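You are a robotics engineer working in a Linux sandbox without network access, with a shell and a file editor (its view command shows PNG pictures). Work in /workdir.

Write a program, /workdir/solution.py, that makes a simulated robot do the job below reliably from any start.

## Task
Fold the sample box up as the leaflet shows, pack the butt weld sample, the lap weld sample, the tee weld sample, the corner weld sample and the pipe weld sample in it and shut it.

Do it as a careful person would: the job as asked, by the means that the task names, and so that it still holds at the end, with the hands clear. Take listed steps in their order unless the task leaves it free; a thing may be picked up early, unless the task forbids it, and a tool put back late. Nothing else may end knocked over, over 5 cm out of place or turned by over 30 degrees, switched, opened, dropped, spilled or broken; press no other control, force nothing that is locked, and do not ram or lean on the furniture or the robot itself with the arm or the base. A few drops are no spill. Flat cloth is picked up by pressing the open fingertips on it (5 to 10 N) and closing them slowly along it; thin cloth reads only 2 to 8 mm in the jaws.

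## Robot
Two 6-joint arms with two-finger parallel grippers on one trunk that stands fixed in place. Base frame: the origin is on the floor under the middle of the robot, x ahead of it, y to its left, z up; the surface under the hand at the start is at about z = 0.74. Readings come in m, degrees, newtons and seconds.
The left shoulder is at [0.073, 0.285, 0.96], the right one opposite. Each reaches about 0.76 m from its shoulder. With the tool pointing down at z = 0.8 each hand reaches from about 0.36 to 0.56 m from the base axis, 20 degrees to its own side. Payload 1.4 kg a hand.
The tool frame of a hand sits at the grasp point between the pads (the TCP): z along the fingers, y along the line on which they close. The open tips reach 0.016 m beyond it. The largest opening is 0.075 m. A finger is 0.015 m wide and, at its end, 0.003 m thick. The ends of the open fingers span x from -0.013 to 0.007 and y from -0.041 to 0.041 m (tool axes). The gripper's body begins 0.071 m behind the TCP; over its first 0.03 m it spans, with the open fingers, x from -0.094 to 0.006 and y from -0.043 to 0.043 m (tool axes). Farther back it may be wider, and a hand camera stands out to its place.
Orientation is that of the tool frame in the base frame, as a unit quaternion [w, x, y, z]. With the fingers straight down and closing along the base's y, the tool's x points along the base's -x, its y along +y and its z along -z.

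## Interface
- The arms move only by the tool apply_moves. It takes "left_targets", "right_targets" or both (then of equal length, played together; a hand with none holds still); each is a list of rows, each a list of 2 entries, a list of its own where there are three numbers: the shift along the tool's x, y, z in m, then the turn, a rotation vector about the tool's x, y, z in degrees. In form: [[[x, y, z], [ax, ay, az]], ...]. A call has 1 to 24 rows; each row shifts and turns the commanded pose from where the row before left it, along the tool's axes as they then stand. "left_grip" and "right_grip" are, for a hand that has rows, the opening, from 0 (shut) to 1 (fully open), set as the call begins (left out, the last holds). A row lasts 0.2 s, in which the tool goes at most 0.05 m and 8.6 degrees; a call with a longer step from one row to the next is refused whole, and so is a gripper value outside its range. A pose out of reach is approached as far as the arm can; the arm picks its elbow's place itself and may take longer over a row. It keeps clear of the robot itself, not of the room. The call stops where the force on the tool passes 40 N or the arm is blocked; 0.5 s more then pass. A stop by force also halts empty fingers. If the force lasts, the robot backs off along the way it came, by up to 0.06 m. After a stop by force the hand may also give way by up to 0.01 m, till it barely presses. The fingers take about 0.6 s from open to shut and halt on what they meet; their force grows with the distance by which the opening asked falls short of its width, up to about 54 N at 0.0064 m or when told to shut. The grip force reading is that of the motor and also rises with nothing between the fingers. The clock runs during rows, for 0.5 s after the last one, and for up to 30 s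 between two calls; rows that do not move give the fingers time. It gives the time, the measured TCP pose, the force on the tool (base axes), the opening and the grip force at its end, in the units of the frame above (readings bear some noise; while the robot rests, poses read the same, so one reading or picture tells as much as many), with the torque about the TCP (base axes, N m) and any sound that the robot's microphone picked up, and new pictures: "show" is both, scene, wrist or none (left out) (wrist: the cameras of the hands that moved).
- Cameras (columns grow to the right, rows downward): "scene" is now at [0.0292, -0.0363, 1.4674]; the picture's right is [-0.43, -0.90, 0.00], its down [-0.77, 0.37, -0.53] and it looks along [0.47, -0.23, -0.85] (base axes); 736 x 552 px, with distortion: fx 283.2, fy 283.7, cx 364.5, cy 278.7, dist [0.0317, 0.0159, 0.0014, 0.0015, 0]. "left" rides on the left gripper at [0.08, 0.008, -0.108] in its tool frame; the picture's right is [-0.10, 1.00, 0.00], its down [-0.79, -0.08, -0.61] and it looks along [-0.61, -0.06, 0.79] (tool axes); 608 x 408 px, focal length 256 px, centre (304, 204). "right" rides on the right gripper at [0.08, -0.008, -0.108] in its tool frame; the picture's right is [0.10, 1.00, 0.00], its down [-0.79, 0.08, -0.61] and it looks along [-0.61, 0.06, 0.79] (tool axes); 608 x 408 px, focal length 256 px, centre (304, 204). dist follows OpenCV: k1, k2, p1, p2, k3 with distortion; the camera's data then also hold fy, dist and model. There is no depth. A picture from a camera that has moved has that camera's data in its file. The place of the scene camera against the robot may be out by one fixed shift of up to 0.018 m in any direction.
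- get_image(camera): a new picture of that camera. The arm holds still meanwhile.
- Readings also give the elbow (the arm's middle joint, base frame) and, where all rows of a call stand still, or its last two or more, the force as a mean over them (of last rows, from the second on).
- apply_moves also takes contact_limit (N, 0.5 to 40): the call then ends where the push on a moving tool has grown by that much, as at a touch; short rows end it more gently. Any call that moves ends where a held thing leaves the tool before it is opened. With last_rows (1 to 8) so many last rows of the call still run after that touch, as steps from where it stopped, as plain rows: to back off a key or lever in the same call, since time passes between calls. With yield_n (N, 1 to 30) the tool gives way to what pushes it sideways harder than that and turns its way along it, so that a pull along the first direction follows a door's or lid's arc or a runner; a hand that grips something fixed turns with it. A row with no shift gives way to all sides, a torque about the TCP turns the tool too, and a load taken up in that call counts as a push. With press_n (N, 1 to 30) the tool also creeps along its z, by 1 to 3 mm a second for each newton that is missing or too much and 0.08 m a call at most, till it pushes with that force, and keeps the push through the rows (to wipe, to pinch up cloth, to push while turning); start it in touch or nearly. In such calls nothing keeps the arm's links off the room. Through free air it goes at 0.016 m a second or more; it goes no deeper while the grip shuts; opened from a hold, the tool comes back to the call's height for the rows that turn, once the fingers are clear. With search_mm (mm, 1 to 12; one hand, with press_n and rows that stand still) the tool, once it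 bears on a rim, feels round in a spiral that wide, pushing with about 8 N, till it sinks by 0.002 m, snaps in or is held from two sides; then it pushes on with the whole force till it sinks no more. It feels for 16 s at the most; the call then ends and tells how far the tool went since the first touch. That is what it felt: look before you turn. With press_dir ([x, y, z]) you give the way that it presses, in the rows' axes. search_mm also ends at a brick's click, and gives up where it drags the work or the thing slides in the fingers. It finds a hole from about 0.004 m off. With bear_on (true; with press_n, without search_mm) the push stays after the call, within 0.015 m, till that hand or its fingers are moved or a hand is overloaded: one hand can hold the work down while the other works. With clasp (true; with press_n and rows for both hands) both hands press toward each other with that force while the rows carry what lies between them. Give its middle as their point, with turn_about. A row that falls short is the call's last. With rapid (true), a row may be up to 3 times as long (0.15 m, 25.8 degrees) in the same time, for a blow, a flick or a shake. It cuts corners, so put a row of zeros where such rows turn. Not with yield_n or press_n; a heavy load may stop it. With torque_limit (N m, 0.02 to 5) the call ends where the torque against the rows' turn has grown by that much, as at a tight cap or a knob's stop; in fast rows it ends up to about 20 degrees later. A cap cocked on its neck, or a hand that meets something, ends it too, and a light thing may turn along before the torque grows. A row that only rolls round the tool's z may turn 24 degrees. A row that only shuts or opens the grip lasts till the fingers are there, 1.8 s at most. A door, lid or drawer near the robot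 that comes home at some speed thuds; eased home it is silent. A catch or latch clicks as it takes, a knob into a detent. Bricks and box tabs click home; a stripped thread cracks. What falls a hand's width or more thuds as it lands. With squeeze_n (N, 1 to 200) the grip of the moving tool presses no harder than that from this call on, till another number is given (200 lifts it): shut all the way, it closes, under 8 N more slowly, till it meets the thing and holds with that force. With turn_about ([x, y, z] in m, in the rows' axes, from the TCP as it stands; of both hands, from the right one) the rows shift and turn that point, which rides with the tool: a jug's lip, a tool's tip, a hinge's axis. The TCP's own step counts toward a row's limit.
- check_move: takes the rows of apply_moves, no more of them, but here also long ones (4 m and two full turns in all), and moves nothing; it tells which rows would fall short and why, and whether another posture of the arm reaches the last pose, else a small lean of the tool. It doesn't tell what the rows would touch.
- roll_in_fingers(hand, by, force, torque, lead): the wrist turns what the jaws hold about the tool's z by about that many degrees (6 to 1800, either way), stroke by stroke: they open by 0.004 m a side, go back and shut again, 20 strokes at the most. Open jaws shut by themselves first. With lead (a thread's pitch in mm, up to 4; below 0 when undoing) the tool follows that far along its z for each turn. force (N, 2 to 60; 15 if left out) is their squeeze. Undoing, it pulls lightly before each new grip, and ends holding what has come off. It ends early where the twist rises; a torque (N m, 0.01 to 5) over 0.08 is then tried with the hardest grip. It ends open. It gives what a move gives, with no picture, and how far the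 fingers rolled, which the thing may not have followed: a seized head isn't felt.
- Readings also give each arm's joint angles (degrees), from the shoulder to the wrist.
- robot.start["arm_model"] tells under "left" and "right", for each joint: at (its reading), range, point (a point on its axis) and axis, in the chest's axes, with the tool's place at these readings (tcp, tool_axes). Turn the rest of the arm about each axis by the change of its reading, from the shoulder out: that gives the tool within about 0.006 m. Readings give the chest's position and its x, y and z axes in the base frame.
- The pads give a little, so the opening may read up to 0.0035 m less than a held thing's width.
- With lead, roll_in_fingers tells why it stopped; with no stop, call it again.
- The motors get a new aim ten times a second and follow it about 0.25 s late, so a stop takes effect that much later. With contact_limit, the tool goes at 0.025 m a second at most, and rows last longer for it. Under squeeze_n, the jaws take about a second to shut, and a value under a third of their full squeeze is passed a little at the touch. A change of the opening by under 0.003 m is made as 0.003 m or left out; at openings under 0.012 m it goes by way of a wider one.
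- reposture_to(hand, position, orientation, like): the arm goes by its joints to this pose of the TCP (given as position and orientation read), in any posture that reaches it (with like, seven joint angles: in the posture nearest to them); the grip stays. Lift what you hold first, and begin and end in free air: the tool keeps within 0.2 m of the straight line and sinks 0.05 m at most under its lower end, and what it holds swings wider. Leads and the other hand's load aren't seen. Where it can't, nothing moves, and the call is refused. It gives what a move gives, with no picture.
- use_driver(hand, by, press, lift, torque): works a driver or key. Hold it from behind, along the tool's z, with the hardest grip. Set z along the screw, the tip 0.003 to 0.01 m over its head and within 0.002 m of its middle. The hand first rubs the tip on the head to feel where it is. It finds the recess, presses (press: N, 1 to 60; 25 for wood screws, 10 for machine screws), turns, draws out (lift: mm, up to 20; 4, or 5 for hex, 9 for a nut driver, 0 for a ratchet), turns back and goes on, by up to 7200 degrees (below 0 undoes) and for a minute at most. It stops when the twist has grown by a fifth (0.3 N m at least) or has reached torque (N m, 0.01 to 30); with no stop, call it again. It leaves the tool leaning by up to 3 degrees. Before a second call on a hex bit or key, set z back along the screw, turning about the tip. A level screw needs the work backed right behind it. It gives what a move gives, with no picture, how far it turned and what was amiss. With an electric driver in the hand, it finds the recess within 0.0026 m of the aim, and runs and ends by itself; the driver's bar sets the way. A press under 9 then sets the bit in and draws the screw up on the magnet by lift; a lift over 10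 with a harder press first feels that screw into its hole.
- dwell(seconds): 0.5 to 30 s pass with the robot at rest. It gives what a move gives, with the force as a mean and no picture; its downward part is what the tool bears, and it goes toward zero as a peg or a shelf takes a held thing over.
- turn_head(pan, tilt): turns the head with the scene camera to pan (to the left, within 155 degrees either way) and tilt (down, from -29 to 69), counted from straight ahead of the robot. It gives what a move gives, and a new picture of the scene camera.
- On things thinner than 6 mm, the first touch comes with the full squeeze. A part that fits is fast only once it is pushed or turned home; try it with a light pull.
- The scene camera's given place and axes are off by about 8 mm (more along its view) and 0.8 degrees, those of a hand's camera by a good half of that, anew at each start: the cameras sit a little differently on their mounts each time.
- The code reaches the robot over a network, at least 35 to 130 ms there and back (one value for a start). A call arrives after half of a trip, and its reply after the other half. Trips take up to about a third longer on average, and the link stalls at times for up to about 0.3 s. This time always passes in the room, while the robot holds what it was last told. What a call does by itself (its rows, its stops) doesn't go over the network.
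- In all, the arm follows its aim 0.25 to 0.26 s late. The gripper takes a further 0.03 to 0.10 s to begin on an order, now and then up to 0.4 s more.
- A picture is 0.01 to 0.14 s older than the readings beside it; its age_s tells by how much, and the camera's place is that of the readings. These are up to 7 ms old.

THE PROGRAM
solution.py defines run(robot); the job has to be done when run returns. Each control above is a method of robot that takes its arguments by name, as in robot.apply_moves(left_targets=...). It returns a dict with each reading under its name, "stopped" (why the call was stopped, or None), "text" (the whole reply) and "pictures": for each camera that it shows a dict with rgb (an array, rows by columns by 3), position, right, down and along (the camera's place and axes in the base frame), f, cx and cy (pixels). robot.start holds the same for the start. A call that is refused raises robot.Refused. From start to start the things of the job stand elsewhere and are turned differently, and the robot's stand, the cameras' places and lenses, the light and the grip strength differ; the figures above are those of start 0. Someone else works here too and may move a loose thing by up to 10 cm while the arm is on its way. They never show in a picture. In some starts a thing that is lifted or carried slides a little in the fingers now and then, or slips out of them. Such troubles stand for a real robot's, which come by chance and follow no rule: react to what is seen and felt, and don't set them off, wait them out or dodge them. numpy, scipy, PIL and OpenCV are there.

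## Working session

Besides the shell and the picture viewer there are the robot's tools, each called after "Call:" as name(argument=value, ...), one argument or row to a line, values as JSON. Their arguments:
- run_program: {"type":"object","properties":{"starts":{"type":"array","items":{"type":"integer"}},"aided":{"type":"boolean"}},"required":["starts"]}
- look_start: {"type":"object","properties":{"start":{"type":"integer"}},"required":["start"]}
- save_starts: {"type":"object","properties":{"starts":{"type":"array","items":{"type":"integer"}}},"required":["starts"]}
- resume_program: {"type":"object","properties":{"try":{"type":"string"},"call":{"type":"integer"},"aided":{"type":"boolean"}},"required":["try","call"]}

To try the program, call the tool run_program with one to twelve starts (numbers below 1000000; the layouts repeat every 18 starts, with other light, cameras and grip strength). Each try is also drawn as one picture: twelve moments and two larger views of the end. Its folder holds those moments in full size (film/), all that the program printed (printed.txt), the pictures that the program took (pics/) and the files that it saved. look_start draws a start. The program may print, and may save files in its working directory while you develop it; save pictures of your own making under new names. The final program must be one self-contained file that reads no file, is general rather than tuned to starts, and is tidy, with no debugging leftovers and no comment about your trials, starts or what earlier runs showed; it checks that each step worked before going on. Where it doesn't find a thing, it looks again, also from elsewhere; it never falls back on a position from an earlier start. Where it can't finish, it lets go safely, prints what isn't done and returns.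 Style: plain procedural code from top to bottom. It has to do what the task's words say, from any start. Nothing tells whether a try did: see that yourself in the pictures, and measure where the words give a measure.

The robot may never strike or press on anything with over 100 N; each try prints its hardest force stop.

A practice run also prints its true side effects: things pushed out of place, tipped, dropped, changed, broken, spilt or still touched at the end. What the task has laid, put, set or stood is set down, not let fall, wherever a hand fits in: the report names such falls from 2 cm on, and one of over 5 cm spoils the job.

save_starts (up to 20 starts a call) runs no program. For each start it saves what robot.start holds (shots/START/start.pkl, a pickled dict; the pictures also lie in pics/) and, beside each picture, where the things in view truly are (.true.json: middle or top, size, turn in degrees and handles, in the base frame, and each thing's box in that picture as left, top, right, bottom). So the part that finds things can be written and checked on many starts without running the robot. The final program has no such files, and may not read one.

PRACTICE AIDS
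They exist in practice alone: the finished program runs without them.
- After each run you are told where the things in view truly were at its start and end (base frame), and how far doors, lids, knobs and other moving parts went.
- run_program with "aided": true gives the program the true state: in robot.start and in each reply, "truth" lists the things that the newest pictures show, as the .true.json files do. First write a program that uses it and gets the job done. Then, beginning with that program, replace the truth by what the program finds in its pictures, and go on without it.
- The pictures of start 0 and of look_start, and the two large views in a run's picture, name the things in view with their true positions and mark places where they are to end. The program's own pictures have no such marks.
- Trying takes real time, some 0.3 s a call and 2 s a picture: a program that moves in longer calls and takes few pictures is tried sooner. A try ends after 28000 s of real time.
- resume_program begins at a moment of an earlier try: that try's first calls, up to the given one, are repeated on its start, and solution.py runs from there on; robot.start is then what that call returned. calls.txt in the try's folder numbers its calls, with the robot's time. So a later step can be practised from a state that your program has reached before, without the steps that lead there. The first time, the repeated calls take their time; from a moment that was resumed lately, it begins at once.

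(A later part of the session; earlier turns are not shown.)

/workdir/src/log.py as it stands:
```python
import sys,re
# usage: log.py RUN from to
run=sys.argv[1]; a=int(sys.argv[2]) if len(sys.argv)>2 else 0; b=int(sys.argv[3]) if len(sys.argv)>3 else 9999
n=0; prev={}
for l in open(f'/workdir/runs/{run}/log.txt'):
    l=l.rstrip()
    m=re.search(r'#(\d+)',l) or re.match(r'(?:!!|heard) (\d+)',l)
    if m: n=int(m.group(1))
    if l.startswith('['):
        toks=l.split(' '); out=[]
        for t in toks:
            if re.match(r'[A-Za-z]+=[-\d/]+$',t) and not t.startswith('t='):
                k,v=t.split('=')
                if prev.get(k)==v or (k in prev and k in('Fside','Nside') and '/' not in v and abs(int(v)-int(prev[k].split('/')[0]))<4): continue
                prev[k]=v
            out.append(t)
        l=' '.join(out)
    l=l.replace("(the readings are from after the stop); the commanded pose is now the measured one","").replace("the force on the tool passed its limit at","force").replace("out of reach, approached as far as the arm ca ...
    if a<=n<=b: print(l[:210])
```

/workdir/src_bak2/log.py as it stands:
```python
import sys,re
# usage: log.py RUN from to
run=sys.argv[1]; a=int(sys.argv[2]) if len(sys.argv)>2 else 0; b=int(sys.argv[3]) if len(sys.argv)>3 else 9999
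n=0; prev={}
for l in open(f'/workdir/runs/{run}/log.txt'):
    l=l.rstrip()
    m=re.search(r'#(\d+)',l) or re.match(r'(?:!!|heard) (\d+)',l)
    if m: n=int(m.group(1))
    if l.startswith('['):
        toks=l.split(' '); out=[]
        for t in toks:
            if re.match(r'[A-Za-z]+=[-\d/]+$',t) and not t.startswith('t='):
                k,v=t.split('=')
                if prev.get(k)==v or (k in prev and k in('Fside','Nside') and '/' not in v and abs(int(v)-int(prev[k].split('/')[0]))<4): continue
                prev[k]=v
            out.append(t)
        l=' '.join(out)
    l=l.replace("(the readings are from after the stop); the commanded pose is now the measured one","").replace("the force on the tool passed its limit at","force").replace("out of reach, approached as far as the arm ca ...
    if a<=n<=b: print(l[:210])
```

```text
start 10: the program ran to its end; ended at 917 s after 401 calls; force stops 0; side effects: none; picture: runs/063_start10/film.png
truly, at the start (base frame, m): sample box middle [0.32, -0.027, 0.741], turned 173.0 degrees; butt weld sample middle [0.618, -0.307, 0.748], turned -95.0 degrees; sample box inside top [0.32, -0.029, 0.743], turned 173.0 degrees; lap weld sample middle [0.495, -0.292, 0.748], turned 45.0 degrees; tee weld sample middle [0.462, -0.428, 0.762], turned 9.0 degrees; corner weld sample middle [0.564, -0.423, 0.762], turned 59.0 degrees; pipe weld sample middle [0.44, -0.493, 0.757], turned 63.0 degrees; sample box right side middle [0.203, -0.013, 0.741], turned to -0.0 degrees (shut 90.0, open 0.0); sample box lid flap middle [0.286, -0.313, 0.741], turned to 0.0 degrees (shut 90.0, open 0.0); sample box back wall middle [0.308, -0.128, 0.741], turned to -0.0 degrees (shut 90.0, open 0.0); sample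 box right back ear middle [0.191, -0.113, 0.741], turned to 0.0 degrees (shut 90.0, open 0.0); sample box front wall middle [0.332, 0.073, 0.741], turned to -0.0 degrees (shut 90.0, open 0.0); sample box right front ear middle [0.215, 0.086, 0.741], turned to -0.0 degrees (shut 90.0, open 0.0); sample box wall top middle [0.336, 0.102, 0.741], turned to -0.0 degrees (shut 90.0, open 0.0); sample box lid middle [0.297, -0.222, 0.741], turned to -0.0 degrees (shut 90.0, open 0.0); sample box left side middle [0.438, -0.042, 0.741], turned to -0.0 degrees (shut 90.0, open 0.0)
truly, at the end (base frame, m): sample box middle [0.362, 0.131, 0.741], turned 168.0 degrees; butt weld sample middle [0.618, -0.307, 0.748], turned -95.0 degrees; sample box inside top [0.362, 0.129, 0.743], turned 168.0 degrees; lap weld sample middle [0.495, -0.292, 0.748], turned 45.0 degrees; tee weld sample middle [0.462, -0.428, 0.762], turned 9.0 degrees; corner weld sample middle [0.564, -0.423, 0.762], turned 59.0 degrees; pipe weld sample middle [0.44, -0.493, 0.757], turned 63.0 degrees; sample box inner wall middle [0.386, 0.25, 0.785], turned to 72.4 degrees (shut 90.0, open 0.0); sample box right front ear middle [0.312, 0.217, 0.772], turned to 83.5 degrees (shut 90.0, open 0.0); sample box wall top middle [0.388, 0.256, 0.759], turned to 19.7 degrees (shut 90.0, open 0.0); sample box lid flap middle [0.305, -0.151, 0.742], turned to 0.9 degrees (shut 90.0, open 0.0); sample box front wall middle [0.382, 0.229, 0.749], turned to 16.5 degrees (shut 90.0, open 0.0); sample box right side middle [0.269, 0.15, 0.768], turned to 82.4 degrees (shut 90.0, open 0.0); stop pin middle [0.5, 0.384, 0.774], turned -90.0 degrees; stop pin middle [0.5, 0.44, 0.774], turned -90.0 degrees; sample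 box left front ear middle [0.443, 0.191, 0.773], turned to 81.2 degrees (shut 90.0, open 0.0)
truly, parts that move: sample box right side turns from 90 (shut) to 0 (open) degrees: -0 at the start, -0 to 140.5 on the way, 82.4 at the end; sample box lid flap turns from 90 (shut) to 0 (open) degrees: 0 at the start, 0 to 1.3 on the way, 0.9 at the end; sample box back wall turns from 90 (shut) to 0 (open) degrees: -0 at the start, -2.4 to 3.9 on the way, 0 at the end; sample box right back ear turns from 90 (shut) to 0 (open) degrees: 0 at the start, -9.1 to 145.8 on the way, 83.4 at the end; sample box front wall turns from 90 (shut) to 0 (open) degrees: -0 at the start, -0.7 to 90.6 on the way, 16.5 at the end; sample box right front ear turns from 90 (shut) to 0 (open) degrees: -0 at the start, -8.9 to 144.8 on the way, 83.5 at the end; sample box wall top turns from 90 (shut) to 0 (open) degrees: -0 at the start, -0.1 to 60.3 on the way, 19.7 at the end; sample box lid turns from 90 (shut) to 0 (open) degrees: -0 at the start, -0.2 to 0.7 on the way, -0 at the end
Not done: folding the box, packing the samples, shutting the box (0 samples are in).

start 13: the program ran to its end; ended at 986 s after 396 calls; force stops 0; side effects: none; picture: runs/063_start13/film.png
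truly, at the start (base frame, m): sample box middle [0.356, 0.071, 0.742], turned -170.0 degrees; butt weld sample middle [0.47, -0.175, 0.751], turned 29.0 degrees; sample box inside top [0.356, 0.07, 0.743], turned -170.0 degrees; lap weld sample middle [0.323, -0.249, 0.75], turned -47.0 degrees; tee weld sample middle [0.386, -0.347, 0.758], turned 1.0 degrees; corner weld sample middle [0.508, -0.43, 0.762], turned 93.0 degrees; pipe weld sample middle [0.613, -0.311, 0.752], turned 141.0 degrees; sample box lid flap middle [0.405, -0.212, 0.741], turned to -0.0 degrees (shut 90.0, open 0.0); sample box right side middle [0.239, 0.051, 0.742], turned to 0.1 degrees (shut 90.0, open 0.0); sample box right back ear middle [0.257, -0.048, 0.742], turned to 0.0 degrees (shut 90.0, open 0.0); sample box back wall middle [0.373, -0.028, 0.742], turned to -0.2 degrees (shut 90.0, open 0.0); sample box right front ear middle [0.222, 0.149, 0.742], turned to 0.5 degrees (shut 90.0, open 0.0); sample box right lid wing middle [0.285, -0.144, 0.742], turned to 0.3 degrees (shut 90.0, open 0.0); sample box lid middle [0.389, -0.122, 0.741], turned to 0.2 degrees (shut 90.0, open 0.0); sample box front wall middle [0.338, 0.17, 0.742], turned to -0.0 degrees (shut 90.0, open 0.0); sample box wall top middle [0.333, 0.2, 0.742], turned to 0.0 degrees (shut 90.0, open 0.0)
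truly, at the end (base frame, m): sample box middle [0.344, 0.133, 0.741], turned 178.0 degrees; butt weld sample middle [0.291, 0.154, 0.751], turned 178.0 degrees; sample box inside top [0.344, 0.131, 0.743], turned 178.0 degrees; pipe weld sample middle [0.393, 0.154, 0.755], turned -133.0 degrees; sample box wall top middle [0.347, 0.204, 0.795], turned to 80.6 degrees (shut 90.0, open 0.0); sample box front wall middle [0.347, 0.207, 0.768], turned to 89.6 degrees (shut 90.0, open 0.0); sample box inner wall middle [0.347, 0.201, 0.769], turned to 99.7 degrees (shut 90.0, open 0.0); sample box lid flap middle [0.347, 0.196, 0.766], turned to 83.3 degrees (shut 90.0, open 0.0); stop pin middle [0.45, 0.484, 0.774], turned -90.0 degrees; sample box right side middle [0.252, 0.137, 0.768], turned to 89.8 degrees (shut 90.0, open 0.0); sample box right lid wing middle [0.256, 0.132, 0.771], turned to 88.1 degrees (shut 90.0, open 0.0); sample box lid middle [0.344, 0.126, 0.791], turned to 95.0 degrees (shut 90.0, open 0.0); clamp nut middle [0.52, 0.482, 0.762], turned -90.0 degrees; locking pin middle [0.488, 0.175, 0.769], turned 0.0 degrees; sample box left lid wing middle [0.431, 0.125, 0.771], turned to 88.1 degrees (shut 90.0, open 0.0); sample box left side middle [0.435, 0.129, 0.768], turned to 89.8 degrees (shut 90.0, open 0.0)
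truly, parts that move: sample box lid flap turns from 90 (shut) to 0 (open) degrees: -0 at the start, -20.9 to 104.8 on the way, 83.3 at the end; sample box right side turns from 90 (shut) to 0 (open) degrees: 0.1 at the start, 0.1 to 141.3 on the way, 89.8 at the end; sample box right back ear turns from 90 (shut) to 0 (open) degrees: 0 at the start, -10.7 to 145.7 on the way, 89.5 at the end; sample box back wall turns from 90 (shut) to 0 (open) degrees: -0.2 at the start, -1.5 to 90.5 on the way, 87.8 at the end; sample box right front ear turns from 90 (shut) to 0 (open) degrees: 0.5 at the start, -10.5 to 144.9 on the way, 89.6 at the end; sample box right lid wing turns from 90 (shut) to 0 (open) degrees: 0.3 at the start, 0.3 to 149.7 on the way, 88.1 at the end; sample box lid turns from 90 (shut) to 0 (open) degrees: 0.2 at the start, -1.2 to 95 on the way, 95 at the end; sample box front wall turns from 90 (shut) to 0 (open) degrees: -0 at the start, -0.1 to 90.6 on the way, 89.6 at the end
The box is folded, packed and shut.

start 15: the program ran to its end; ended at 938 s after 389 calls; force stops 0; side effects: none; picture: runs/063_start15/film.png
truly, at the start (base frame, m): sample box middle [0.307, 0.11, 0.741], turned -176.0 degrees; butt weld sample middle [0.314, -0.397, 0.748], turned -82.0 degrees; sample box inside top [0.307, 0.108, 0.743], turned -176.0 degrees; lap weld sample middle [0.495, -0.371, 0.758], turned 118.0 degrees; tee weld sample middle [0.6, -0.189, 0.752], turned 176.0 degrees; corner weld sample middle [0.478, -0.177, 0.752], turned 84.0 degrees; pipe weld sample middle [0.363, -0.231, 0.752], turned 157.0 degrees; sample box back wall middle [0.314, 0.01, 0.741], turned to -0.0 degrees (shut 90.0, open 0.0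); sample box right back ear middle [0.197, 0.002, 0.741], turned to 0.0 degrees (shut 90.0, open 0.0); sample box right side middle [0.189, 0.102, 0.741], turned to -0.0 degrees (shut 90.0, open 0.0); sample box lid middle [0.321, -0.086, 0.741], turned to 0.0 degrees (shut 90.0, open 0.0); sample box lid flap middle [0.327, -0.176, 0.741], turned to 0.0 degrees (shut 90.0, open 0.0); sample box right lid wing middle [0.214, -0.096, 0.741], turned to 0.0 degrees (shut 90.0, open 0.0); sample box left back ear middle [0.432, 0.019, 0.741], turned to 0.0 degrees (shut 90.0, open 0.0); sample box left side middle [0.425, 0.118, 0.741], turned to -0.0 degrees (shut 90.0, open 0.0); sample box left lid wing middle [0.428, -0.081, 0.741], turned to 0.0 degrees (shut 90.0, open 0.0)
truly, at the end (base frame, m): sample box middle [0.354, 0.127, 0.741], turned 178.0 degrees; sample box inside top [0.354, 0.126, 0.743], turned 178.0 degrees; tee weld sample middle [0.402, 0.091, 0.755], turned -92.0 degrees; corner weld sample middle [0.3, 0.148, 0.755], turned 88.0 degrees; sample box wall top middle [0.357, 0.198, 0.795], turned to 80.3 degrees (shut 90.0, open 0.0); sample box right front ear middle [0.294, 0.2, 0.768], turned to 89.6 degrees (shut 90.0, open 0.0); sample box front wall middle [0.357, 0.202, 0.768], turned to 89.5 degrees (shut 90.0, open 0.0); sample box inner wall middle [0.357, 0.194, 0.77], turned to 98.8 degrees (shut 90.0, open 0.0); sample box lid flap middle [0.356, 0.19, 0.768], turned to 86.2 degrees (shut 90.0, open 0.0); stop pin middle [0.45, 0.484, 0.774], turned -90.0 degrees; sample box right side middle [0.263, 0.13, 0.768], turned to 89.5 degrees (shut 90.0, open 0.0); sample box right lid wing middle [0.267, 0.126, 0.772], turned to 88.0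 degrees (shut 90.0, open 0.0); sample box lid middle [0.354, 0.121, 0.792], turned to 93.6 degrees (shut 90.0, open 0.0); clamp nut middle [0.52, 0.482, 0.762], turned -90.0 degrees; locking pin middle [0.488, 0.175, 0.769], turned 0.0 degrees; heel pin middle [0.51, 0.54, 0.765], turned -90.0 degrees
truly, parts that move: sample box back wall turns from 90 (shut) to 0 (open) degrees: -0 at the start, -1.5 to 90.5 on the way, 88.1 at the end; sample box right back ear turns from 90 (shut) to 0 (open) degrees: 0 at the start, -10.2 to 145.3 on the way, 89.5 at the end; sample box right side turns from 90 (shut) to 0 (open) degrees: -0 at the start, -0 to 141 on the way, 89.5 at the end; sample box lid turns from 90 (shut) to 0 (open) degrees: 0 at the start, -1.3 to 93.6 on the way, 93.6 at the end; sample box lid flap turns from 90 (shut) to 0 (open) degrees: 0 at the start, -21.6 to 116 on the way, 86.2 at the end; sample box right lid wing turns from 90 (shut) to 0 (open) degrees: 0 at the start, 0 to 148.6 on the way, 88 at the end; sample box left back ear turns from 90 (shut) to 0 (open) degrees: 0 at the start, -21.2 to 139.7 on the way, 89.5 at the end; sample box left side turns from 90 (shut) to 0 (open) degrees: -0 at the start, -0 to 145.5 on the way, 88.7 at the end
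The box is folded, packed and shut.

start 35: the program ran to its end; ended at 995 s after 400 calls; force stops 1, the hardest at 40 N; side effects: none; picture: runs/063_start35/film.png
truly, at the start (base frame, m): sample box middle [0.338, 0.202, 0.741], turned 167.0 degrees; butt weld sample middle [0.454, -0.405, 0.756], turned 49.0 degrees; sample box inside top [0.338, 0.201, 0.743], turned 167.0 degrees; lap weld sample middle [0.462, -0.203, 0.756], turned -128.0 degrees; tee weld sample middle [0.732, -0.305, 0.752], turned -158.0 degrees; corner weld sample middle [0.332, -0.208, 0.752], turned 18.0 degrees; pipe weld sample middle [0.633, -0.204, 0.752], turned 93.0 degrees; sample box lid middle [0.295, 0.011, 0.741], turned to 0.0 degrees (shut 90.0, open 0.0); sample box back wall middle [0.316, 0.104, 0.741], turned to -0.0 degrees (shut 90.0, open 0.0); sample box right lid wing middle [0.19, 0.031, 0.741], turned to 0.0 degrees (shut 90.0, open 0.0); sample box right back ear middle [0.201, 0.13, 0.741], turned to 0.0 degrees (shut 90.0, open 0.0); sample box lid flap middle [0.275, -0.078, 0.741], turned to 0.0 degrees (shut 90.0, open 0.0); sample box left lid wing middle [0.399, -0.016, 0.741], turned to 0.0 degrees (shut 90.0, open 0.0); sample box left back ear middle [0.431, 0.079, 0.741], turned to 0.0 degrees (shut 90.0, open 0.0); sample box right side middle [0.223, 0.228, 0.741], turned to -0.0 degrees (shut 90.0, open 0.0); sample box left side middle [0.453, 0.176, 0.741], turned to -0.0 degrees (shut 90.0, open 0.0)
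truly, at the end (base frame, m): sample box middle [0.34, 0.121, 0.741], turned 179.0 degrees; sample box inside top [0.34, 0.119, 0.743], turned 179.0 degrees; tee weld sample middle [0.39, 0.087, 0.755], turned -91.0 degrees; pipe weld sample middle [0.395, 0.142, 0.755], turned 170.0 degrees; sample box wall top middle [0.341, 0.192, 0.795], turned to 80.1 degrees (shut 90.0, open 0.0); sample box front wall middle [0.341, 0.195, 0.768], turned to 89.6 degrees (shut 90.0, open 0.0); sample box inner wall middle [0.341, 0.188, 0.77], turned to 99.0 degrees (shut 90.0, open 0.0); sample box lid flap middle [0.341, 0.183, 0.767], turned to 85.4 degrees (shut 90.0, open 0.0); sample box lid middle [0.34, 0.114, 0.792], turned to 94.3 degrees (shut 90.0, open 0.0); sample box right side middle [0.248, 0.122, 0.768], turned to 90.0 degrees (shut 90.0, open 0.0); sample box right lid wing middle [0.252, 0.117, 0.772], turned to 88.1 degrees (shut 90.0, open 0.0); locking pin middle [0.488, 0.225, 0.769], turned 0.0 degrees; sample box left lid wing middle [0.427, 0.115, 0.772], turned to 88.0 degrees (shut 90.0, open 0.0); sample box left side middle [0.431, 0.119, 0.768], turned to 89.6 degrees (shut 90.0, open 0.0); clamp nut middle [0.52, 0.532, 0.762], turned -90.0 degrees; sample box right back ear middle [0.276, 0.051, 0.768], turned to 89.5 degrees (shut 90.0, open 0.0)
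truly, parts that move: sample box lid turns from 90 (shut) to 0 (open) degrees: 0 at the start, -1.4 to 94.3 on the way, 94.3 at the end; sample box back wall turns from 90 (shut) to 0 (open) degrees: -0 at the start, -2.1 to 90.5 on the way, 87.7 at the end; sample box right lid wing turns from 90 (shut) to 0 (open) degrees: 0 at the start, 0 to 148.3 on the way, 88.1 at the end; sample box right back ear turns from 90 (shut) to 0 (open) degrees: 0 at the start, -10.1 to 146.4 on the way, 89.5 at the end; sample box lid flap turns from 90 (shut) to 0 (open) degrees: 0 at the start, -21.7 to 102.8 on the way, 85.4 at the end; sample box left lid wing turns from 90 (shut) to 0 (open) degrees: 0 at the start, 0 to 148.9 on the way, 88 at the end; sample box left back ear turns from 90 (shut) to 0 (open) degrees: 0 at the start, -15.9 to 139.6 on the way, 89.5 at the end; sample box right side turns from 90 (shut) to 0 (open) degrees: -0 at the start, -0 to 141 on the way, 90 at the end
The box is folded, packed and shut.

start 19: the program ran to its end; ended at 918 s after 377 calls; force stops 0; side effects: none; picture: runs/063_start19/film.png
truly, at the start (base frame, m): sample box middle [0.29, 0.193, 0.741], turned 170.0 degrees; butt weld sample middle [0.601, -0.318, 0.754], turned -21.0 degrees; sample box inside top [0.29, 0.191, 0.743], turned 170.0 degrees; lap weld sample middle [0.341, -0.248, 0.748], turned 13.0 degrees; tee weld sample middle [0.567, -0.23, 0.762], turned 55.0 degrees; corner weld sample middle [0.27, -0.306, 0.752], turned 3.0 degrees; pipe weld sample middle [0.478, -0.154, 0.752], turned 86.0 degrees; sample box back wall middle [0.273, 0.094, 0.741], turned to -0.0 degrees (shut 90.0, open 0.0); sample box left back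 ear middle [0.389, 0.074, 0.741], turned to 0.0 degrees (shut 90.0, open 0.0); sample box left side middle [0.407, 0.172, 0.741], turned to -0.0 degrees (shut 90.0, open 0.0); sample box lid middle [0.256, 0.0, 0.741], turned to -0.0 degrees (shut 90.0, open 0.0); sample box left lid wing middle [0.361, -0.022, 0.741], turned to 0.0 degrees (shut 90.0, open 0.0); locking pin middle [0.488, 0.225, 0.769], turned 0.0 degrees; sample box right side middle [0.174, 0.214, 0.741], turned to -0.0 degrees (shut 90.0, open 0.0); sample box front wall middle [0.308, 0.292, 0.741], turned to -0.0 degrees (shut 90.0, open 0.0); sample box left front ear middle [0.424, 0.271, 0.741], turned to -0.0 degrees (shut 90.0, open 0.0)
truly, at the end (base frame, m): sample box middle [0.349, 0.129, 0.741], turned 176.0 degrees; butt weld sample middle [0.302, 0.088, 0.751], turned 87.0 degrees; sample box inside top [0.349, 0.127, 0.743], turned 176.0 degrees; tee weld sample middle [0.294, 0.153, 0.755], turned 85.0 degrees; pipe weld sample middle [0.4, 0.149, 0.755], turned 156.0 degrees; sample box wall top middle [0.353, 0.2, 0.795], turned to 81.7 degrees (shut 90.0, open 0.0); sample box front wall middle [0.354, 0.203, 0.768], turned to 89.6 degrees (shut 90.0, open 0.0); sample box inner wall middle [0.353, 0.197, 0.769], turned to 98.7 degrees (shut 90.0, open 0.0); sample box lid flap middle [0.353, 0.192, 0.767], turned to 83.9 degrees (shut 90.0, open 0.0); sample box right side middle [0.257, 0.135, 0.768], turned to 89.7 degrees (shut 90.0, open 0.0); sample box right lid wing middle [0.261, 0.13, 0.772], turned to 88.1 degrees (shut 90.0, open 0.0); sample box lid middle [0.348, 0.122, 0.792], turned to 94.5 degrees (shut 90.0, open 0.0); locking pin middle [0.489, 0.225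, 0.769], turned 0.0 degrees; sample box left lid wing middle [0.436, 0.119, 0.772], turned to 88.1 degrees (shut 90.0, open 0.0); sample box left side middle [0.44, 0.123, 0.768], turned to 89.7 degrees (shut 90.0, open 0.0); clamp nut middle [0.52, 0.532, 0.762], turned -90.0 degrees
truly, parts that move: sample box back wall turns from 90 (shut) to 0 (open) degrees: -0 at the start, -1.9 to 90.5 on the way, 87.7 at the end; sample box left back ear turns from 90 (shut) to 0 (open) degrees: 0 at the start, -21.6 to 140.9 on the way, 89.5 at the end; sample box left side turns from 90 (shut) to 0 (open) degrees: -0 at the start, -0 to 145.7 on the way, 89.7 at the end; sample box lid turns from 90 (shut) to 0 (open) degrees: -0 at the start, -1 to 94.5 on the way, 94.5 at the end; sample box left lid wing turns from 90 (shut) to 0 (open) degrees: 0 at the start, 0 to 149.9 on the way, 88.1 at the end; sample box right side turns from 90 (shut) to 0 (open) degrees: -0 at the start, -0 to 141 on the way, 89.7 at the end; sample box front wall turns from 90 (shut) to 0 (open) degrees: -0 at the start, -0.2 to 90.5 on the way, 89.6 at the end; sample box left front ear turns from 90 (shut) to 0 (open) degrees: -0 at the start, -21.3 to 145.3 on the way, 89.6 at the end
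The box is folded, packed and shut.

start 21: the program ran to its end; ended at 1259 s after 484 calls; force stops 0; side effects: none; picture: runs/063_start21/film.png
truly, at the start (base frame, m): sample box middle [0.342, 0.131, 0.742], turned 178.0 degrees; butt weld sample middle [0.518, -0.151, 0.748], turned 117.0 degrees; sample box inside top [0.342, 0.129, 0.743], turned 178.0 degrees; lap weld sample middle [0.397, -0.377, 0.756], turned 46.0 degrees; tee weld sample middle [0.637, -0.296, 0.752], turned 101.0 degrees; corner weld sample middle [0.599, -0.375, 0.759], turned -27.0 degrees; pipe weld sample middle [0.439, -0.118, 0.755], turned -7.0 degrees; sample box right back ear middle [0.221, 0.035, 0.742], turned to 0.0 degrees (shut 90.0, open 0.0); sample box back wall middle [0.338, 0.03, 0.742], turned to 0.0 degrees (shut 90.0, open 0.0); sample box right lid wing middle [0.228, -0.065, 0.741], turned to 0.0 degrees (shut 90.0, open 0.0); sample box lid middle [0.335, -0.066, 0.741], turned to -0.0 degrees (shut 90.0, open 0.0); sample box right side middle [0.224, 0.135, 0.742], turned to -0.0 degrees (shut 90.0, open 0.0); sample box lid flap middle [0.332, -0.156, 0.742], turned to 0.0 degrees (shut 90.0, open 0.0); sample box left back ear middle [0.456, 0.027, 0.742], turned to 0.0 degrees (shut 90.0, open 0.0); sample box left lid wing middle [0.442, -0.072, 0.741], turned to -0.0 degrees (shut 90.0, open 0.0); sample box left side middle [0.46, 0.127, 0.742], turned to 0.0 degrees (shut 90.0, open 0.0)
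truly, at the end (base frame, m): sample box middle [0.34, 0.294, 0.741], turned -173.0 degrees; butt weld sample middle [0.281, 0.305, 0.751], turned -173.0 degrees; sample box inside top [0.34, 0.293, 0.743], turned -173.0 degrees; lap weld sample middle [0.293, 0.239, 0.761], turned -122.0 degrees; tee weld sample middle [0.337, 0.309, 0.755], turned -174.0 degrees; corner weld sample middle [0.398, 0.262, 0.755], turned 93.0 degrees; pipe weld sample middle [0.39, 0.317, 0.755], turned 55.0 degrees; sample box wall top middle [0.331, 0.365, 0.795], turned to 78.6 degrees (shut 90.0, open 0.0); sample box inner wall middle [0.332, 0.361, 0.77], turned to 100.5 degrees (shut 90.0, open 0.0); sample box front wall middle [0.331, 0.368, 0.768], turned to 89.6 degrees (shut 90.0, open 0.0); sample box right side middle [0.248, 0.283, 0.768], turned to 88.6 degrees (shut 90.0, open 0.0); sample box right back ear middle [0.286, 0.212, 0.769], turned to 82.1 degrees (shut 90.0, open 0.0); sample box left side middle [0.431, 0.305, 0.768], turned to 88.5 degrees (shut 90.0, open 0.0); sample box right lid wing middle [0.268, 0.146, 0.83], turned to 84.3 degrees (shut 90.0, open 0.0); sample box lid flap middle [0.36, 0.122, 0.899], turned to 57.6 degrees (shut 90.0, open 0.0); sample box left back ear middle [0.412, 0.226, 0.769], turned to 79.2 degrees (shut 90.0, open 0.0)
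truly, parts that move: sample box right back ear turns from 90 (shut) to 0 (open) degrees: 0 at the start, -12.1 to 146 on the way, 82.1 at the end; sample box back wall turns from 90 (shut) to 0 (open) degrees: 0 at the start, -1.5 to 48.5 on the way, 22.9 at the end; sample box right lid wing turns from 90 (shut) to 0 (open) degrees: 0 at the start, 0 to 149.6 on the way, 84.3 at the end; sample box lid turns from 90 (shut) to 0 (open) degrees: -0 at the start, -0.1 to 90.9 on the way, 48.9 at the end; sample box right side turns from 90 (shut) to 0 (open) degrees: -0 at the start, -0 to 140.5 on the way, 88.6 at the end; sample box lid flap turns from 90 (shut) to 0 (open) degrees: 0 at the start, -18.8 to 103 on the way, 57.6 at the end; sample box left back ear turns from 90 (shut) to 0 (open) degrees: 0 at the start, -21.9 to 136.1 on the way, 79.2 at the end; sample box left lid wing turns from 90 (shut) to 0 (open) degrees: -0 at the start, -0 to 149.6 on the way, 84.8 at the end
Not done: shutting the box (5 samples are in).

start 23: the program ran to its end; ended at 944 s after 387 calls; force stops 0; side effects: none; picture: runs/063_start23/film.png
truly, at the start (base frame, m): sample box middle [0.352, 0.164, 0.741], turned 179.0 degrees; butt weld sample middle [0.638, -0.233, 0.748], turned 99.0 degrees; sample box inside top [0.352, 0.162, 0.743], turned 179.0 degrees; lap weld sample middle [0.554, -0.157, 0.748], turned -141.0 degrees; tee weld sample middle [0.33, -0.225, 0.752], turned 53.0 degrees; corner weld sample middle [0.39, -0.376, 0.759], turned -164.0 degrees; pipe weld sample middle [0.68, -0.306, 0.752], turned 179.0 degrees; sample box back wall middle [0.35, 0.063, 0.741], turned to -0.0 degrees (shut 90.0, open 0.0);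 sample box right back ear middle [0.232, 0.066, 0.741], turned to 0.0 degrees (shut 90.0, open 0.0); sample box lid middle [0.349, -0.032, 0.741], turned to 0.0 degrees (shut 90.0, open 0.0); sample box right side middle [0.234, 0.166, 0.741], turned to -0.0 degrees (shut 90.0, open 0.0); sample box lid flap middle [0.348, -0.123, 0.741], turned to 0.0 degrees (shut 90.0, open 0.0); sample box right lid wing middle [0.242, -0.034, 0.741], turned to 0.0 degrees (shut 90.0, open 0.0); sample box left back ear middle [0.468, 0.062, 0.741], turned to 0.0 degrees (shut 90.0, open 0.0); sample box left side middle [0.47, 0.162, 0.741], turned to -0.0 degrees (shut 90.0, open 0.0); sample box left lid wing middle [0.456, -0.037, 0.741], turned to 0.0 degrees (shut 90.0, open 0.0)
truly, at the end (base frame, m): sample box middle [0.34, 0.132, 0.741], turned 179.0 degrees; butt weld sample middle [0.288, 0.156, 0.751], turned 178.0 degrees; sample box inside top [0.34, 0.13, 0.743], turned 179.0 degrees; lap weld sample middle [0.386, 0.093, 0.751], turned 1.0 degrees; pipe weld sample middle [0.294, 0.108, 0.755], turned -98.0 degrees; sample box wall top middle [0.342, 0.203, 0.795], turned to 79.2 degrees (shut 90.0, open 0.0); sample box front wall middle [0.342, 0.206, 0.768], turned to 89.6 degrees (shut 90.0, open 0.0); sample box inner wall middle [0.342, 0.199, 0.77], turned to 99.9 degrees (shut 90.0, open 0.0); sample box right side middle [0.249, 0.134, 0.768], turned to 89.6 degrees (shut 90.0, open 0.0); sample box right lid wing middle [0.253, 0.131, 0.771], turned to 88.1 degrees (shut 90.0, open 0.0); sample box lid middle [0.34, 0.127, 0.791], turned to 92.9 degrees (shut 90.0, open 0.0); locking pin middle [0.488, 0.225, 0.769], turned 0.0 degrees; sample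 box left lid wing middle [0.428, 0.127, 0.771], turned to 88.0 degrees (shut 90.0, open 0.0); sample box left side middle [0.432, 0.13, 0.768], turned to 89.6 degrees (shut 90.0, open 0.0); sample box right back ear middle [0.276, 0.063, 0.768], turned to 89.6 degrees (shut 90.0, open 0.0); clamp nut middle [0.52, 0.532, 0.762], turned -90.0 degrees
truly, parts that move: sample box back wall turns from 90 (shut) to 0 (open) degrees: -0 at the start, -1.5 to 90.5 on the way, 89.8 at the end; sample box right back ear turns from 90 (shut) to 0 (open) degrees: 0 at the start, -12.6 to 146 on the way, 89.6 at the end; sample box lid turns from 90 (shut) to 0 (open) degrees: 0 at the start, -1.1 to 92.9 on the way, 92.9 at the end; sample box right side turns from 90 (shut) to 0 (open) degrees: -0 at the start, -0 to 140.7 on the way, 89.6 at the end; sample box lid flap turns from 90 (shut) to 0 (open) degrees: 0 at the start, -20.4 to 112.3 on the way, 87.2 at the end; sample box right lid wing turns from 90 (shut) to 0 (open) degrees: 0 at the start, 0 to 148.5 on the way, 88.1 at the end; sample box left back ear turns from 90 (shut) to 0 (open) degrees: 0 at the start, -22.2 to 138.7 on the way, 89.6 at the end; sample box left side turns from 90 (shut) to 0 (open) degrees: -0 at the start, -0 to 145.9 on the way, 89.6 at the end
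The box is folded, packed and shut.

start 25: the program ran to its end; ended at 903 s after 361 calls; force stops 0; side effects: none; picture: runs/063_start25/film.png
truly, at the start (base frame, m): sample box middle [0.303, 0.183, 0.741], turned -168.0 degrees; butt weld sample middle [0.345, -0.37, 0.748], turned -83.0 degrees; sample box inside top [0.303, 0.182, 0.743], turned -168.0 degrees; lap weld sample middle [0.507, -0.355, 0.758], turned 0.0 degrees; tee weld sample middle [0.548, -0.153, 0.752], turned -82.0 degrees; corner weld sample middle [0.468, -0.18, 0.752], turned -24.0 degrees; pipe weld sample middle [0.685, -0.207, 0.752], turned -168.0 degrees; sample box right back ear middle [0.208, 0.061, 0.741], turned to 0.0 degrees (shut 90.0, open 0.0); sample box back wall middle [0.324, 0.085, 0.741], turned to -0.0 degrees (shut 90.0, open 0.0); sample box right lid wing middle [0.239, -0.034, 0.741], turned to 0.0 degrees (shut 90.0, open 0.0); sample box lid middle [0.343, -0.009, 0.741], turned to 0.0 degrees (shut 90.0, open 0.0); sample box right side middle [0.187, 0.159, 0.741], turned to 0.0 degrees (shut 90.0, open 0.0); sample box lid flap middle [0.362, -0.098, 0.741], turned to 0.0 degrees (shut 90.0, open 0.0); sample box left back ear middle [0.439, 0.11, 0.741], turned to 0.0 degrees (shut 90.0, open 0.0); sample box left lid wing middle [0.449, 0.01, 0.741], turned to 0.0 degrees (shut 90.0, open 0.0); sample box left side middle [0.418, 0.208, 0.741], turned to -0.0 degrees (shut 90.0, open 0.0)
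truly, at the end (base frame, m): sample box middle [0.35, 0.125, 0.741], turned 176.0 degrees; sample box inside top [0.35, 0.123, 0.743], turned 176.0 degrees; tee weld sample middle [0.398, 0.088, 0.755], turned -94.0 degrees; pipe weld sample middle [0.35, 0.117, 0.755], turned -91.0 degrees; sample box wall top middle [0.355, 0.195, 0.795], turned to 78.9 degrees (shut 90.0, open 0.0); sample box front wall middle [0.356, 0.199, 0.768], turned to 89.6 degrees (shut 90.0, open 0.0); sample box inner wall middle [0.355, 0.192, 0.77], turned to 100.1 degrees (shut 90.0, open 0.0); sample box lid flap middle [0.355, 0.187, 0.766], turned to 84.8 degrees (shut 90.0, open 0.0); sample box right side middle [0.259, 0.131, 0.768], turned to 89.8 degrees (shut 90.0, open 0.0); sample box right lid wing middle [0.263, 0.126, 0.771], turned to 88.1 degrees (shut 90.0, open 0.0); sample box lid middle [0.35, 0.118, 0.791], turned to 95.0 degrees (shut 90.0, open 0.0); locking pin middle [0.489, 0.225, 0.769], turned 1.0 degrees; sample box left lid wing middle [0.438, 0.114, 0.771], turned to 88.1 degrees (shut 90.0, open 0.0); sample box left side middle [0.442, 0.118, 0.768], turned to 89.8 degrees (shut 90.0, open 0.0); sample box right back ear middle [0.283, 0.058, 0.768], turned to 89.5 degrees (shut 90.0, open 0.0); sample box back wall middle [0.345, 0.05, 0.768], turned to 87.7 degrees (shut 90.0, open 0.0)
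truly, parts that move: sample box right back ear turns from 90 (shut) to 0 (open) degrees: 0 at the start, -8.9 to 145.5 on the way, 89.5 at the end; sample box back wall turns from 90 (shut) to 0 (open) degrees: -0 at the start, -1.7 to 90.5 on the way, 87.7 at the end; sample box right lid wing turns from 90 (shut) to 0 (open) degrees: 0 at the start, 0 to 149.5 on the way, 88.1 at the end; sample box lid turns from 90 (shut) to 0 (open) degrees: 0 at the start, -1.2 to 95 on the way, 95 at the end; sample box right side turns from 90 (shut) to 0 (open) degrees: 0 at the start, 0 to 140.4 on the way, 89.8 at the end; sample box lid flap turns from 90 (shut) to 0 (open) degrees: 0 at the start, -15.3 to 104.7 on the way, 84.8 at the end; sample box left back ear turns from 90 (shut) to 0 (open) degrees: 0 at the start, -22.1 to 138.9 on the way, 89.5 at the end; sample box left lid wing turns from 90 (shut) to 0 (open) degrees: 0 at the start, 0 to 150.1 on the way, 88.1 at the end
The box is folded, packed and shut.

start 29: the program ran to its end; ended at 1009 s after 407 calls; force stops 0; side effects: none; picture: runs/063_start29/film.png
truly, at the start (base frame, m): sample box middle [0.315, 0.141, 0.741], turned 173.0 degrees; butt weld sample middle [0.413, -0.181, 0.748], turned -80.0 degrees; sample box inside top [0.314, 0.139, 0.743], turned 173.0 degrees; lap weld sample middle [0.283, -0.184, 0.75], turned -91.0 degrees; tee weld sample middle [0.33, -0.298, 0.752], turned -5.0 degrees; corner weld sample middle [0.647, -0.231, 0.752], turned 99.0 degrees; pipe weld sample middle [0.66, -0.317, 0.752], turned 169.0 degrees; sample box back wall middle [0.303, 0.041, 0.741], turned to -0.0 degrees (shut 90.0, open 0.0); sample box right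 back ear middle [0.186, 0.055, 0.741], turned to 0.0 degrees (shut 90.0, open 0.0); sample box lid middle [0.292, -0.054, 0.742], turned to 0.0 degrees (shut 90.0, open 0.0); sample box right lid wing middle [0.185, -0.045, 0.742], turned to -0.0 degrees (shut 90.0, open 0.0); sample box right side middle [0.197, 0.154, 0.742], turned to -0.0 degrees (shut 90.0, open 0.0); sample box left back ear middle [0.42, 0.028, 0.741], turned to 0.0 degrees (shut 90.0, open 0.0); sample box lid flap middle [0.281, -0.145, 0.742], turned to -0.1 degrees (shut 90.0, open 0.0); sample box left lid wing middle [0.398, -0.07, 0.742], turned to 0.0 degrees (shut 90.0, open 0.0); sample box left side middle [0.432, 0.127, 0.741], turned to 0.0 degrees (shut 90.0, open 0.0)
truly, at the end (base frame, m): sample box middle [0.34, 0.121, 0.741], turned 179.0 degrees; butt weld sample middle [0.385, 0.138, 0.751], turned -1.0 degrees; sample box inside top [0.34, 0.119, 0.743], turned 179.0 degrees; corner weld sample middle [0.295, 0.092, 0.755], turned 177.0 degrees; pipe weld sample middle [0.706, -0.328, 0.752], turned 42.0 degrees; sample box wall top middle [0.341, 0.192, 0.795], turned to 82.8 degrees (shut 90.0, open 0.0); sample box front wall middle [0.341, 0.195, 0.768], turned to 89.5 degrees (shut 90.0, open 0.0); sample box inner wall middle [0.341, 0.188, 0.769], turned to 96.3 degrees (shut 90.0, open 0.0); sample box lid flap middle [0.341, 0.183, 0.766], turned to 84.8 degrees (shut 90.0, open 0.0); sample box right side middle [0.248, 0.122, 0.768], turned to 89.8 degrees (shut 90.0, open 0.0); sample box lid middle [0.339, 0.113, 0.791], turned to 95.0 degrees (shut 90.0, open 0.0); sample box right lid wing middle [0.252, 0.118, 0.771], turned to 88.1 degrees (shut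 90.0, open 0.0); locking pin middle [0.488, 0.225, 0.769], turned 0.0 degrees; sample box left lid wing middle [0.427, 0.114, 0.771], turned to 88.1 degrees (shut 90.0, open 0.0); sample box left side middle [0.431, 0.119, 0.768], turned to 89.8 degrees (shut 90.0, open 0.0); sample box right back ear middle [0.276, 0.051, 0.768], turned to 89.5 degrees (shut 90.0, open 0.0)
truly, parts that move: sample box back wall turns from 90 (shut) to 0 (open) degrees: -0 at the start, -1.5 to 90.5 on the way, 87.7 at the end; sample box right back ear turns from 90 (shut) to 0 (open) degrees: 0 at the start, -8.6 to 145.4 on the way, 89.5 at the end; sample box lid turns from 90 (shut) to 0 (open) degrees: 0 at the start, -1.3 to 95 on the way, 95 at the end; sample box right lid wing turns from 90 (shut) to 0 (open) degrees: -0 at the start, -0 to 150.1 on the way, 88.1 at the end; sample box right side turns from 90 (shut) to 0 (open) degrees: -0 at the start, -0 to 140.3 on the way, 89.8 at the end; sample box left back ear turns from 90 (shut) to 0 (open) degrees: 0 at the start, -18.9 to 140.8 on the way, 89.5 at the end; sample box lid flap turns from 90 (shut) to 0 (open) degrees: -0.1 at the start, -14.5 to 104.9 on the way, 84.8 at the end; sample box left lid wing turns from 90 (shut) to 0 (open) degrees: 0 at the start, 0 to 149.5 on the way, 88.1 at the end
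The box is folded, packed and shut.
```

```bash
cd /workdir/src; python3 log.py 063_start29 | tail -42 | cut -c1-190; echo; python3 log.py 063_start21 | sed -n '/contents 4/,$p' | head -24 | cut -c1-190
```

```text
[l ok 122/0.40] #235 t=569 box=(353,135,0.0) err=(-4,4,1.0) frontW=89 top=80/83 innerW=100/96 Fside=85/89 Ffe=84/90 Nside=86/91 Nfe=88 Nbe=81
[r ok 247/0.64] #249 t=602 box=(356,144,-7.9) err=(-2,5,0.1) backW=26 Fside=89 Ffe=89 Nfe=89 Nbe=81/84
[r ok 194/0.60] #259 t=629 box=(356,147,-7.6) err=(-2,7,0.4) Fwing=87
[r ok 249/0.63] #262 t=636 box=(367,168,3.7) err=(-2,5,0.7)
[r ok 230/0.58] #272 t=666 box=(368,168,3.8) err=(-2,5,0.8) Nwing=87
[r ok 227/0.57] #275 t=671 box=(372,143,3.9) err=(-1,4,-0.1) backW=25
[r ok 227/0.59] #284 t=694 box=(370,144,4.4) err=(-3,6,0.4) backW=18 flap=56/60
[r ok 253/0.53] #291 t=708 box=(342,126,-0.3) err=(-1,6,0.7) backW=19
  pick #296 butt(490,-172,0,y12,q1.01)~10 {'heading': 12.0, 'tilt': 20.0, 'width': 0.0278}
[r ok 168/0.65] #297 t=725 box=(340,127,-0.2) err=(-3,7,0.8)
  down #302 [0.393 0.147 0.743] 90 22
[r BAD 8/0.03] #303 t=736 box=(340,127,-0.2) err=(-3,7,0.8)
[r ok 241/0.54] #304 t=740 box=(344,124,-0.7) err=(1,4,0.3)
  contents 1 None
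  pick #310 tee(327,-291,0,y174,q0.93)~10 {'heading': 354.0, 'tilt': 20.0, 'width': 0.0352}
[r ok 159/0.64] #311 t=762 box=(340,127,-0.1) err=(-3,7,0.9)
  down #316 [0.292 0.147 0.743] 90 18
[r ok 167/0.57] #317 t=773 box=(340,125,-0.9) err=(-0,4,0.1)
  contents 2 None
pack a sample: the fingers are empty
[r ok 235/0.49] #329 t=798 box=(338,126,-0.8) err=(-2,5,0.2) backW=20
[r ok 158/0.53] #330 t=803 box=(339,125,-0.8) err=(-1,4,0.2)
  contents 2 None
  samples edge -0.423 corner(643,-226,0,y102,q0.83)~6 lap(430,-271,10,y90,q0.80)~8 pipe(686,-317,0,y0,q0.78)~10
  pick #343 corner(431,-295,10,y174,q0.60)~lap4 {'heading': 354.0, 'tilt': 20.0, 'width': 0.0274}
[r ok 152/0.61] #344 t=855 box=(336,126,-0.4) err=(-4,5,0.6)
  down #349 [0.388 0.09  0.743] 90 18
[r ok 150/0.52] #350 t=865 box=(338,125,-0.8) err=(-2,4,0.2)
  contents 3 None
pack a sample: the fingers are empty
[r ok 239/0.51] #362 t=891 box=(337,126,-0.7) err=(-3,5,0.3)
[r ok 154/0.52] #363 t=896 box=(339,125,-0.7) err=(-1,4,0.3)
  contents 4 None
  samples edge -0.423 corner(643,-225,0,y96,q0.82)~7
  pick #372 corner(642,-221,0,y102,q1.00)~8 {'heading': 372.0, 'tilt': 28.0, 'width': 0.0496}
[r ok 144/0.56] #373 t=925 box=(337,126,-0.4) err=(-3,5,0.6)
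  down #378 [0.295 0.091 0.743] 90 18
[r ok 151/0.52] #379 t=936 box=(340,126,-0.9) err=(-0,5,0.1)
  contents 5 None
[r ok 223/0.52] #381 t=943 box=(338,126,-1.1) err=(-2,5,-0.1) backW=17 flap=58
[r ok 99/0.34] #406 t=1004 box=(339,126,0.8) err=(-1,5,1.8) backW=89 lid=94 flap=87 Fbe=89 Nbe=89
The box is folded, packed and shut.

  contents 4 None
  pick #332 tee(633,-305,0,y102,q0.98)~7 {'heading': 372.0, 'tilt': 20.0, 'width': 0.0497}
[r ok 146/0.64] #334 t=843 box=(342,133,-5.0) err=(-1,-8,-1.0)
  down #339 [0.344 0.153 0.743] 85 18
[r ok 158/0.57] #340 t=854 box=(344,132,-5.3) err=(1,-9,-1.3)
  contents 5 None
[r ok 279/0.63] #342 t=861 box=(342,134,-4.6) err=(-1,-7,-0.6) backW=12 lid=2 flap=56/58
[r BAD 53/0.22] #370 t=928 box=(342,134,-4.6) err=(-3,-97,-6.6) backW=88/21 lid=92/49 flap=86/58 Fbe=89/79 Nbe=89/79
[r BAD 19/0.22] #371 t=934 box=(342,134,-4.6) err=(-3,-97,-6.6)
[r BAD 59/0.27] #372 t=938 box=(342,134,-4.6) err=(-3,-97,-6.6)
shut the lid: the box is not where it was
[r BAD 51/0.22] #377 t=954 box=(326,160,-3.2) err=(-19,-71,-5.2) backW=85/15 lid=60/49 flap=60
[r BAD 26/0.31] #378 t=960 box=(326,160,-3.2) err=(-19,-71,-5.2)
[r ok 65/0.30] #379 t=964 box=(331,160,1.2) err=(-14,-71,-0.8) backW=84/15 lid=61/49 flap=61/58
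[r BAD 39/0.19] #380 t=968 box=(331,160,1.2) err=(-14,-71,-0.8)
[r BAD 22/0.55] #381 t=974 box=(331,160,1.2) err=(-14,-71,-0.8)
[r ok 75/0.35] #382 t=978 box=(347,162,-0.0) err=(2,-69,-2.0) lid=40/49
[r BAD 34/0.14] #409 t=1041 box=(347,162,-0.0) err=(4,-99,-4.0) backW=88/24 lid=92/49 flap=86/58 Nbe=89/81
[r BAD 21/0.30] #410 t=1046 box=(347,162,-0.0) err=(4,-99,-4.0)
[r ok 71/0.32] #411 t=1050 box=(339,163,4.0) err=(-4,-98,0.0) backW=78/24 lid=51 flap=60
[r BAD 56/0.24] #412 t=1054 box=(339,163,4.0) err=(-4,-98,0.0)
[r BAD 23/0.31] #413 t=1060 box=(339,163,4.0) err=(-4,-98,0.0)
[r ok 77/0.34] #414 t=1064 box=(340,161,3.8) err=(-3,-100,-0.2) backW=76/24 lid=50 flap=63/58
[r BAD 55/0.25] #441 t=1128 box=(340,161,3.8) err=(-3,-101,-0.2) backW=88/24 lid=92/49 flap=86/58
```

```bash
cd /workdir/src; python3 log.py 063_start10 | tail -48 | cut -c1-190
```

```text
  samples edge -0.576 lap(494,-289,0,y138,q0.97)~3 butt(615,-304,0,y174,q0.85)~4 butt(556,-414,10,y60,q0.72)~cor12 tee(462,-424,10,y6,q0.65)~4 pipe(439,-492,3,y0,q0.59)~1
[l ok 222/0.65] #46 t=153 box=(312,112,-2.4) err=(-5,1,-0.4)
  dragged to [0.303 0.14  0.   ]
[l ok 213/0.63] #56 t=173 box=(304,140,-0.4) err=(-4,1,-0.4)
  dragged to [0.303 0.14  0.   ]
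[l ok 232/0.65] #57 t=176 box=(304,140,0.1) err=(-4,1,0.1) Fside=2
[l ok 271/0.70] #64 t=191 box=(303,141,-0.2) err=(-5,2,0.0) Fside=16
[l ok 256/0.71] #65 t=194 box=(305,141,-0.2) err=(-3,2,0.0)
[l ok 235/0.64] #72 t=209 box=(290,140,0.3) err=(-4,2,0.1) Fside=31
[l ok 207/0.60] #73 t=211 box=(290,137,0.0) err=(-4,-1,-0.2)
[l ok 210/0.61] #85 t=240 box=(361,145,0.2) err=(-3,2,0.2) Fside=78
[l ok 229/0.74] #86 t=244 box=(362,143,-0.1) err=(-2,-0,-0.3) Nside=5/1
[l ok 198/0.57] #93 t=258 box=(367,143,-0.5) err=(-3,-0,-0.3) Nside=26
[l ok 193/0.63] #94 t=261 box=(367,143,-0.6) err=(-3,0,-0.4) Nside=27/24
[l ok 220/0.58] #103 t=280 box=(338,123,-0.5) err=(-2,1,-0.5) Nside=68
[r ok 142/0.56] #105 t=289 box=(336,122,-0.1) err=(-4,0,-0.1)
[r ok 122/0.53] #114 t=309 box=(336,133,-0.2) err=(-1,-3,-0.2) Nside=82
[l ok 183/0.50] #118 t=321 box=(333,136,-0.2) err=(-4,0,-0.4)
[l ok 164/0.60] #126 t=346 box=(335,138,0.3) err=(-2,2,0.1) Fbe=81
[l ok 251/0.57] #135 t=370 box=(335,137,-0.0) err=(-2,1,-0.2) Nbe=81/84
[l ok 136/0.53] #144 t=394 box=(334,139,0.4) err=(-4,2,0.1) Ffe=84 Nside=85/82
[l ok 191/0.48] #153 t=418 box=(334,136,0.3) err=(-4,-1,0.1) Fside=82 Nside=86/82 Nfe=89/84
[l ok 78/0.33] #166 t=453 box=(351,138,0.0) err=(-4,3,0.0) frontW=41 Nside=85/81 Nfe=89/83
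!! 184 stopped in row 2 (left hand): the held thing left the tool []
[l ok 170/0.48] #209 t=532 box=(360,159,-0.7) err=(-4,-1,-0.2) frontW=52 top=56/34 innerW=46/70 Nfe=89/84
[l ok 126/0.40] #219 t=553 box=(354,142,-0.2) err=(-5,3,-0.2) Nside=87/82
  dragged to [0.355 0.135 0.   ]
[l ok 178/0.46] #247 t=604 box=(366,136,-2.6) err=(-6,-0,0.4) frontW=5/18 top=60/34 innerW=51/59 Ffe=84/78
[l ok 197/0.51] #281 t=668 box=(378,130,-5.9) err=(-5,-1,0.1) frontW=37/18 top=40/22 innerW=29/72 Ffe=84/81 Nside=83
[l ok 129/0.33] #289 t=686 box=(362,137,-5.1) err=(-4,1,-0.1) Nside=86/82
  dragged to [0.355 0.135 0.   ]
[l ok 194/0.50] #323 t=750 box=(369,129,-8.3) err=(-7,-0,0.7) frontW=32/22 top=42/20 innerW=32/67 Nside=86/83 Nbe=81/83
[l ok 144/0.36] #331 t=769 box=(363,138,-8.3) err=(-3,4,-0.3) frontW=32/21 Nside=87/82
  dragged to [0.355 0.135 0.   ]
[l ok 138/0.35] #339 t=787 box=(358,136,-8.2) err=(-4,4,-0.2)
  dragged to [0.355 0.135 0.   ]
[l ok 136/0.35] #347 t=805 box=(356,135,-8.0) err=(-4,3,-0.0)
  dragged to [0.355 0.135 0.   ]
[l ok 187/0.50] #375 t=855 box=(360,123,-11.2) err=(-6,-1,0.8) frontW=32/16 top=41/20 innerW=32/72
[l ok 130/0.34] #383 t=874 box=(359,135,-11.6) err=(-4,4,0.4) Nside=88/82
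  dragged to [0.355 0.135 0.   ]
[l ok 125/0.32] #391 t=893 box=(359,135,-11.5) err=(-3,4,0.5)
  dragged to [0.355 0.135 0.   ]
[l ok 126/0.33] #399 t=912 box=(358,134,-11.5) err=(-4,3,0.5) Nside=87/82
  dragged to [0.355 0.135 0.   ]
lock the front wall: the box would not slide
Stopped: could not lock the front wall.
Not done: folding the box, packing the samples, shutting the box (0 samples are in).
```

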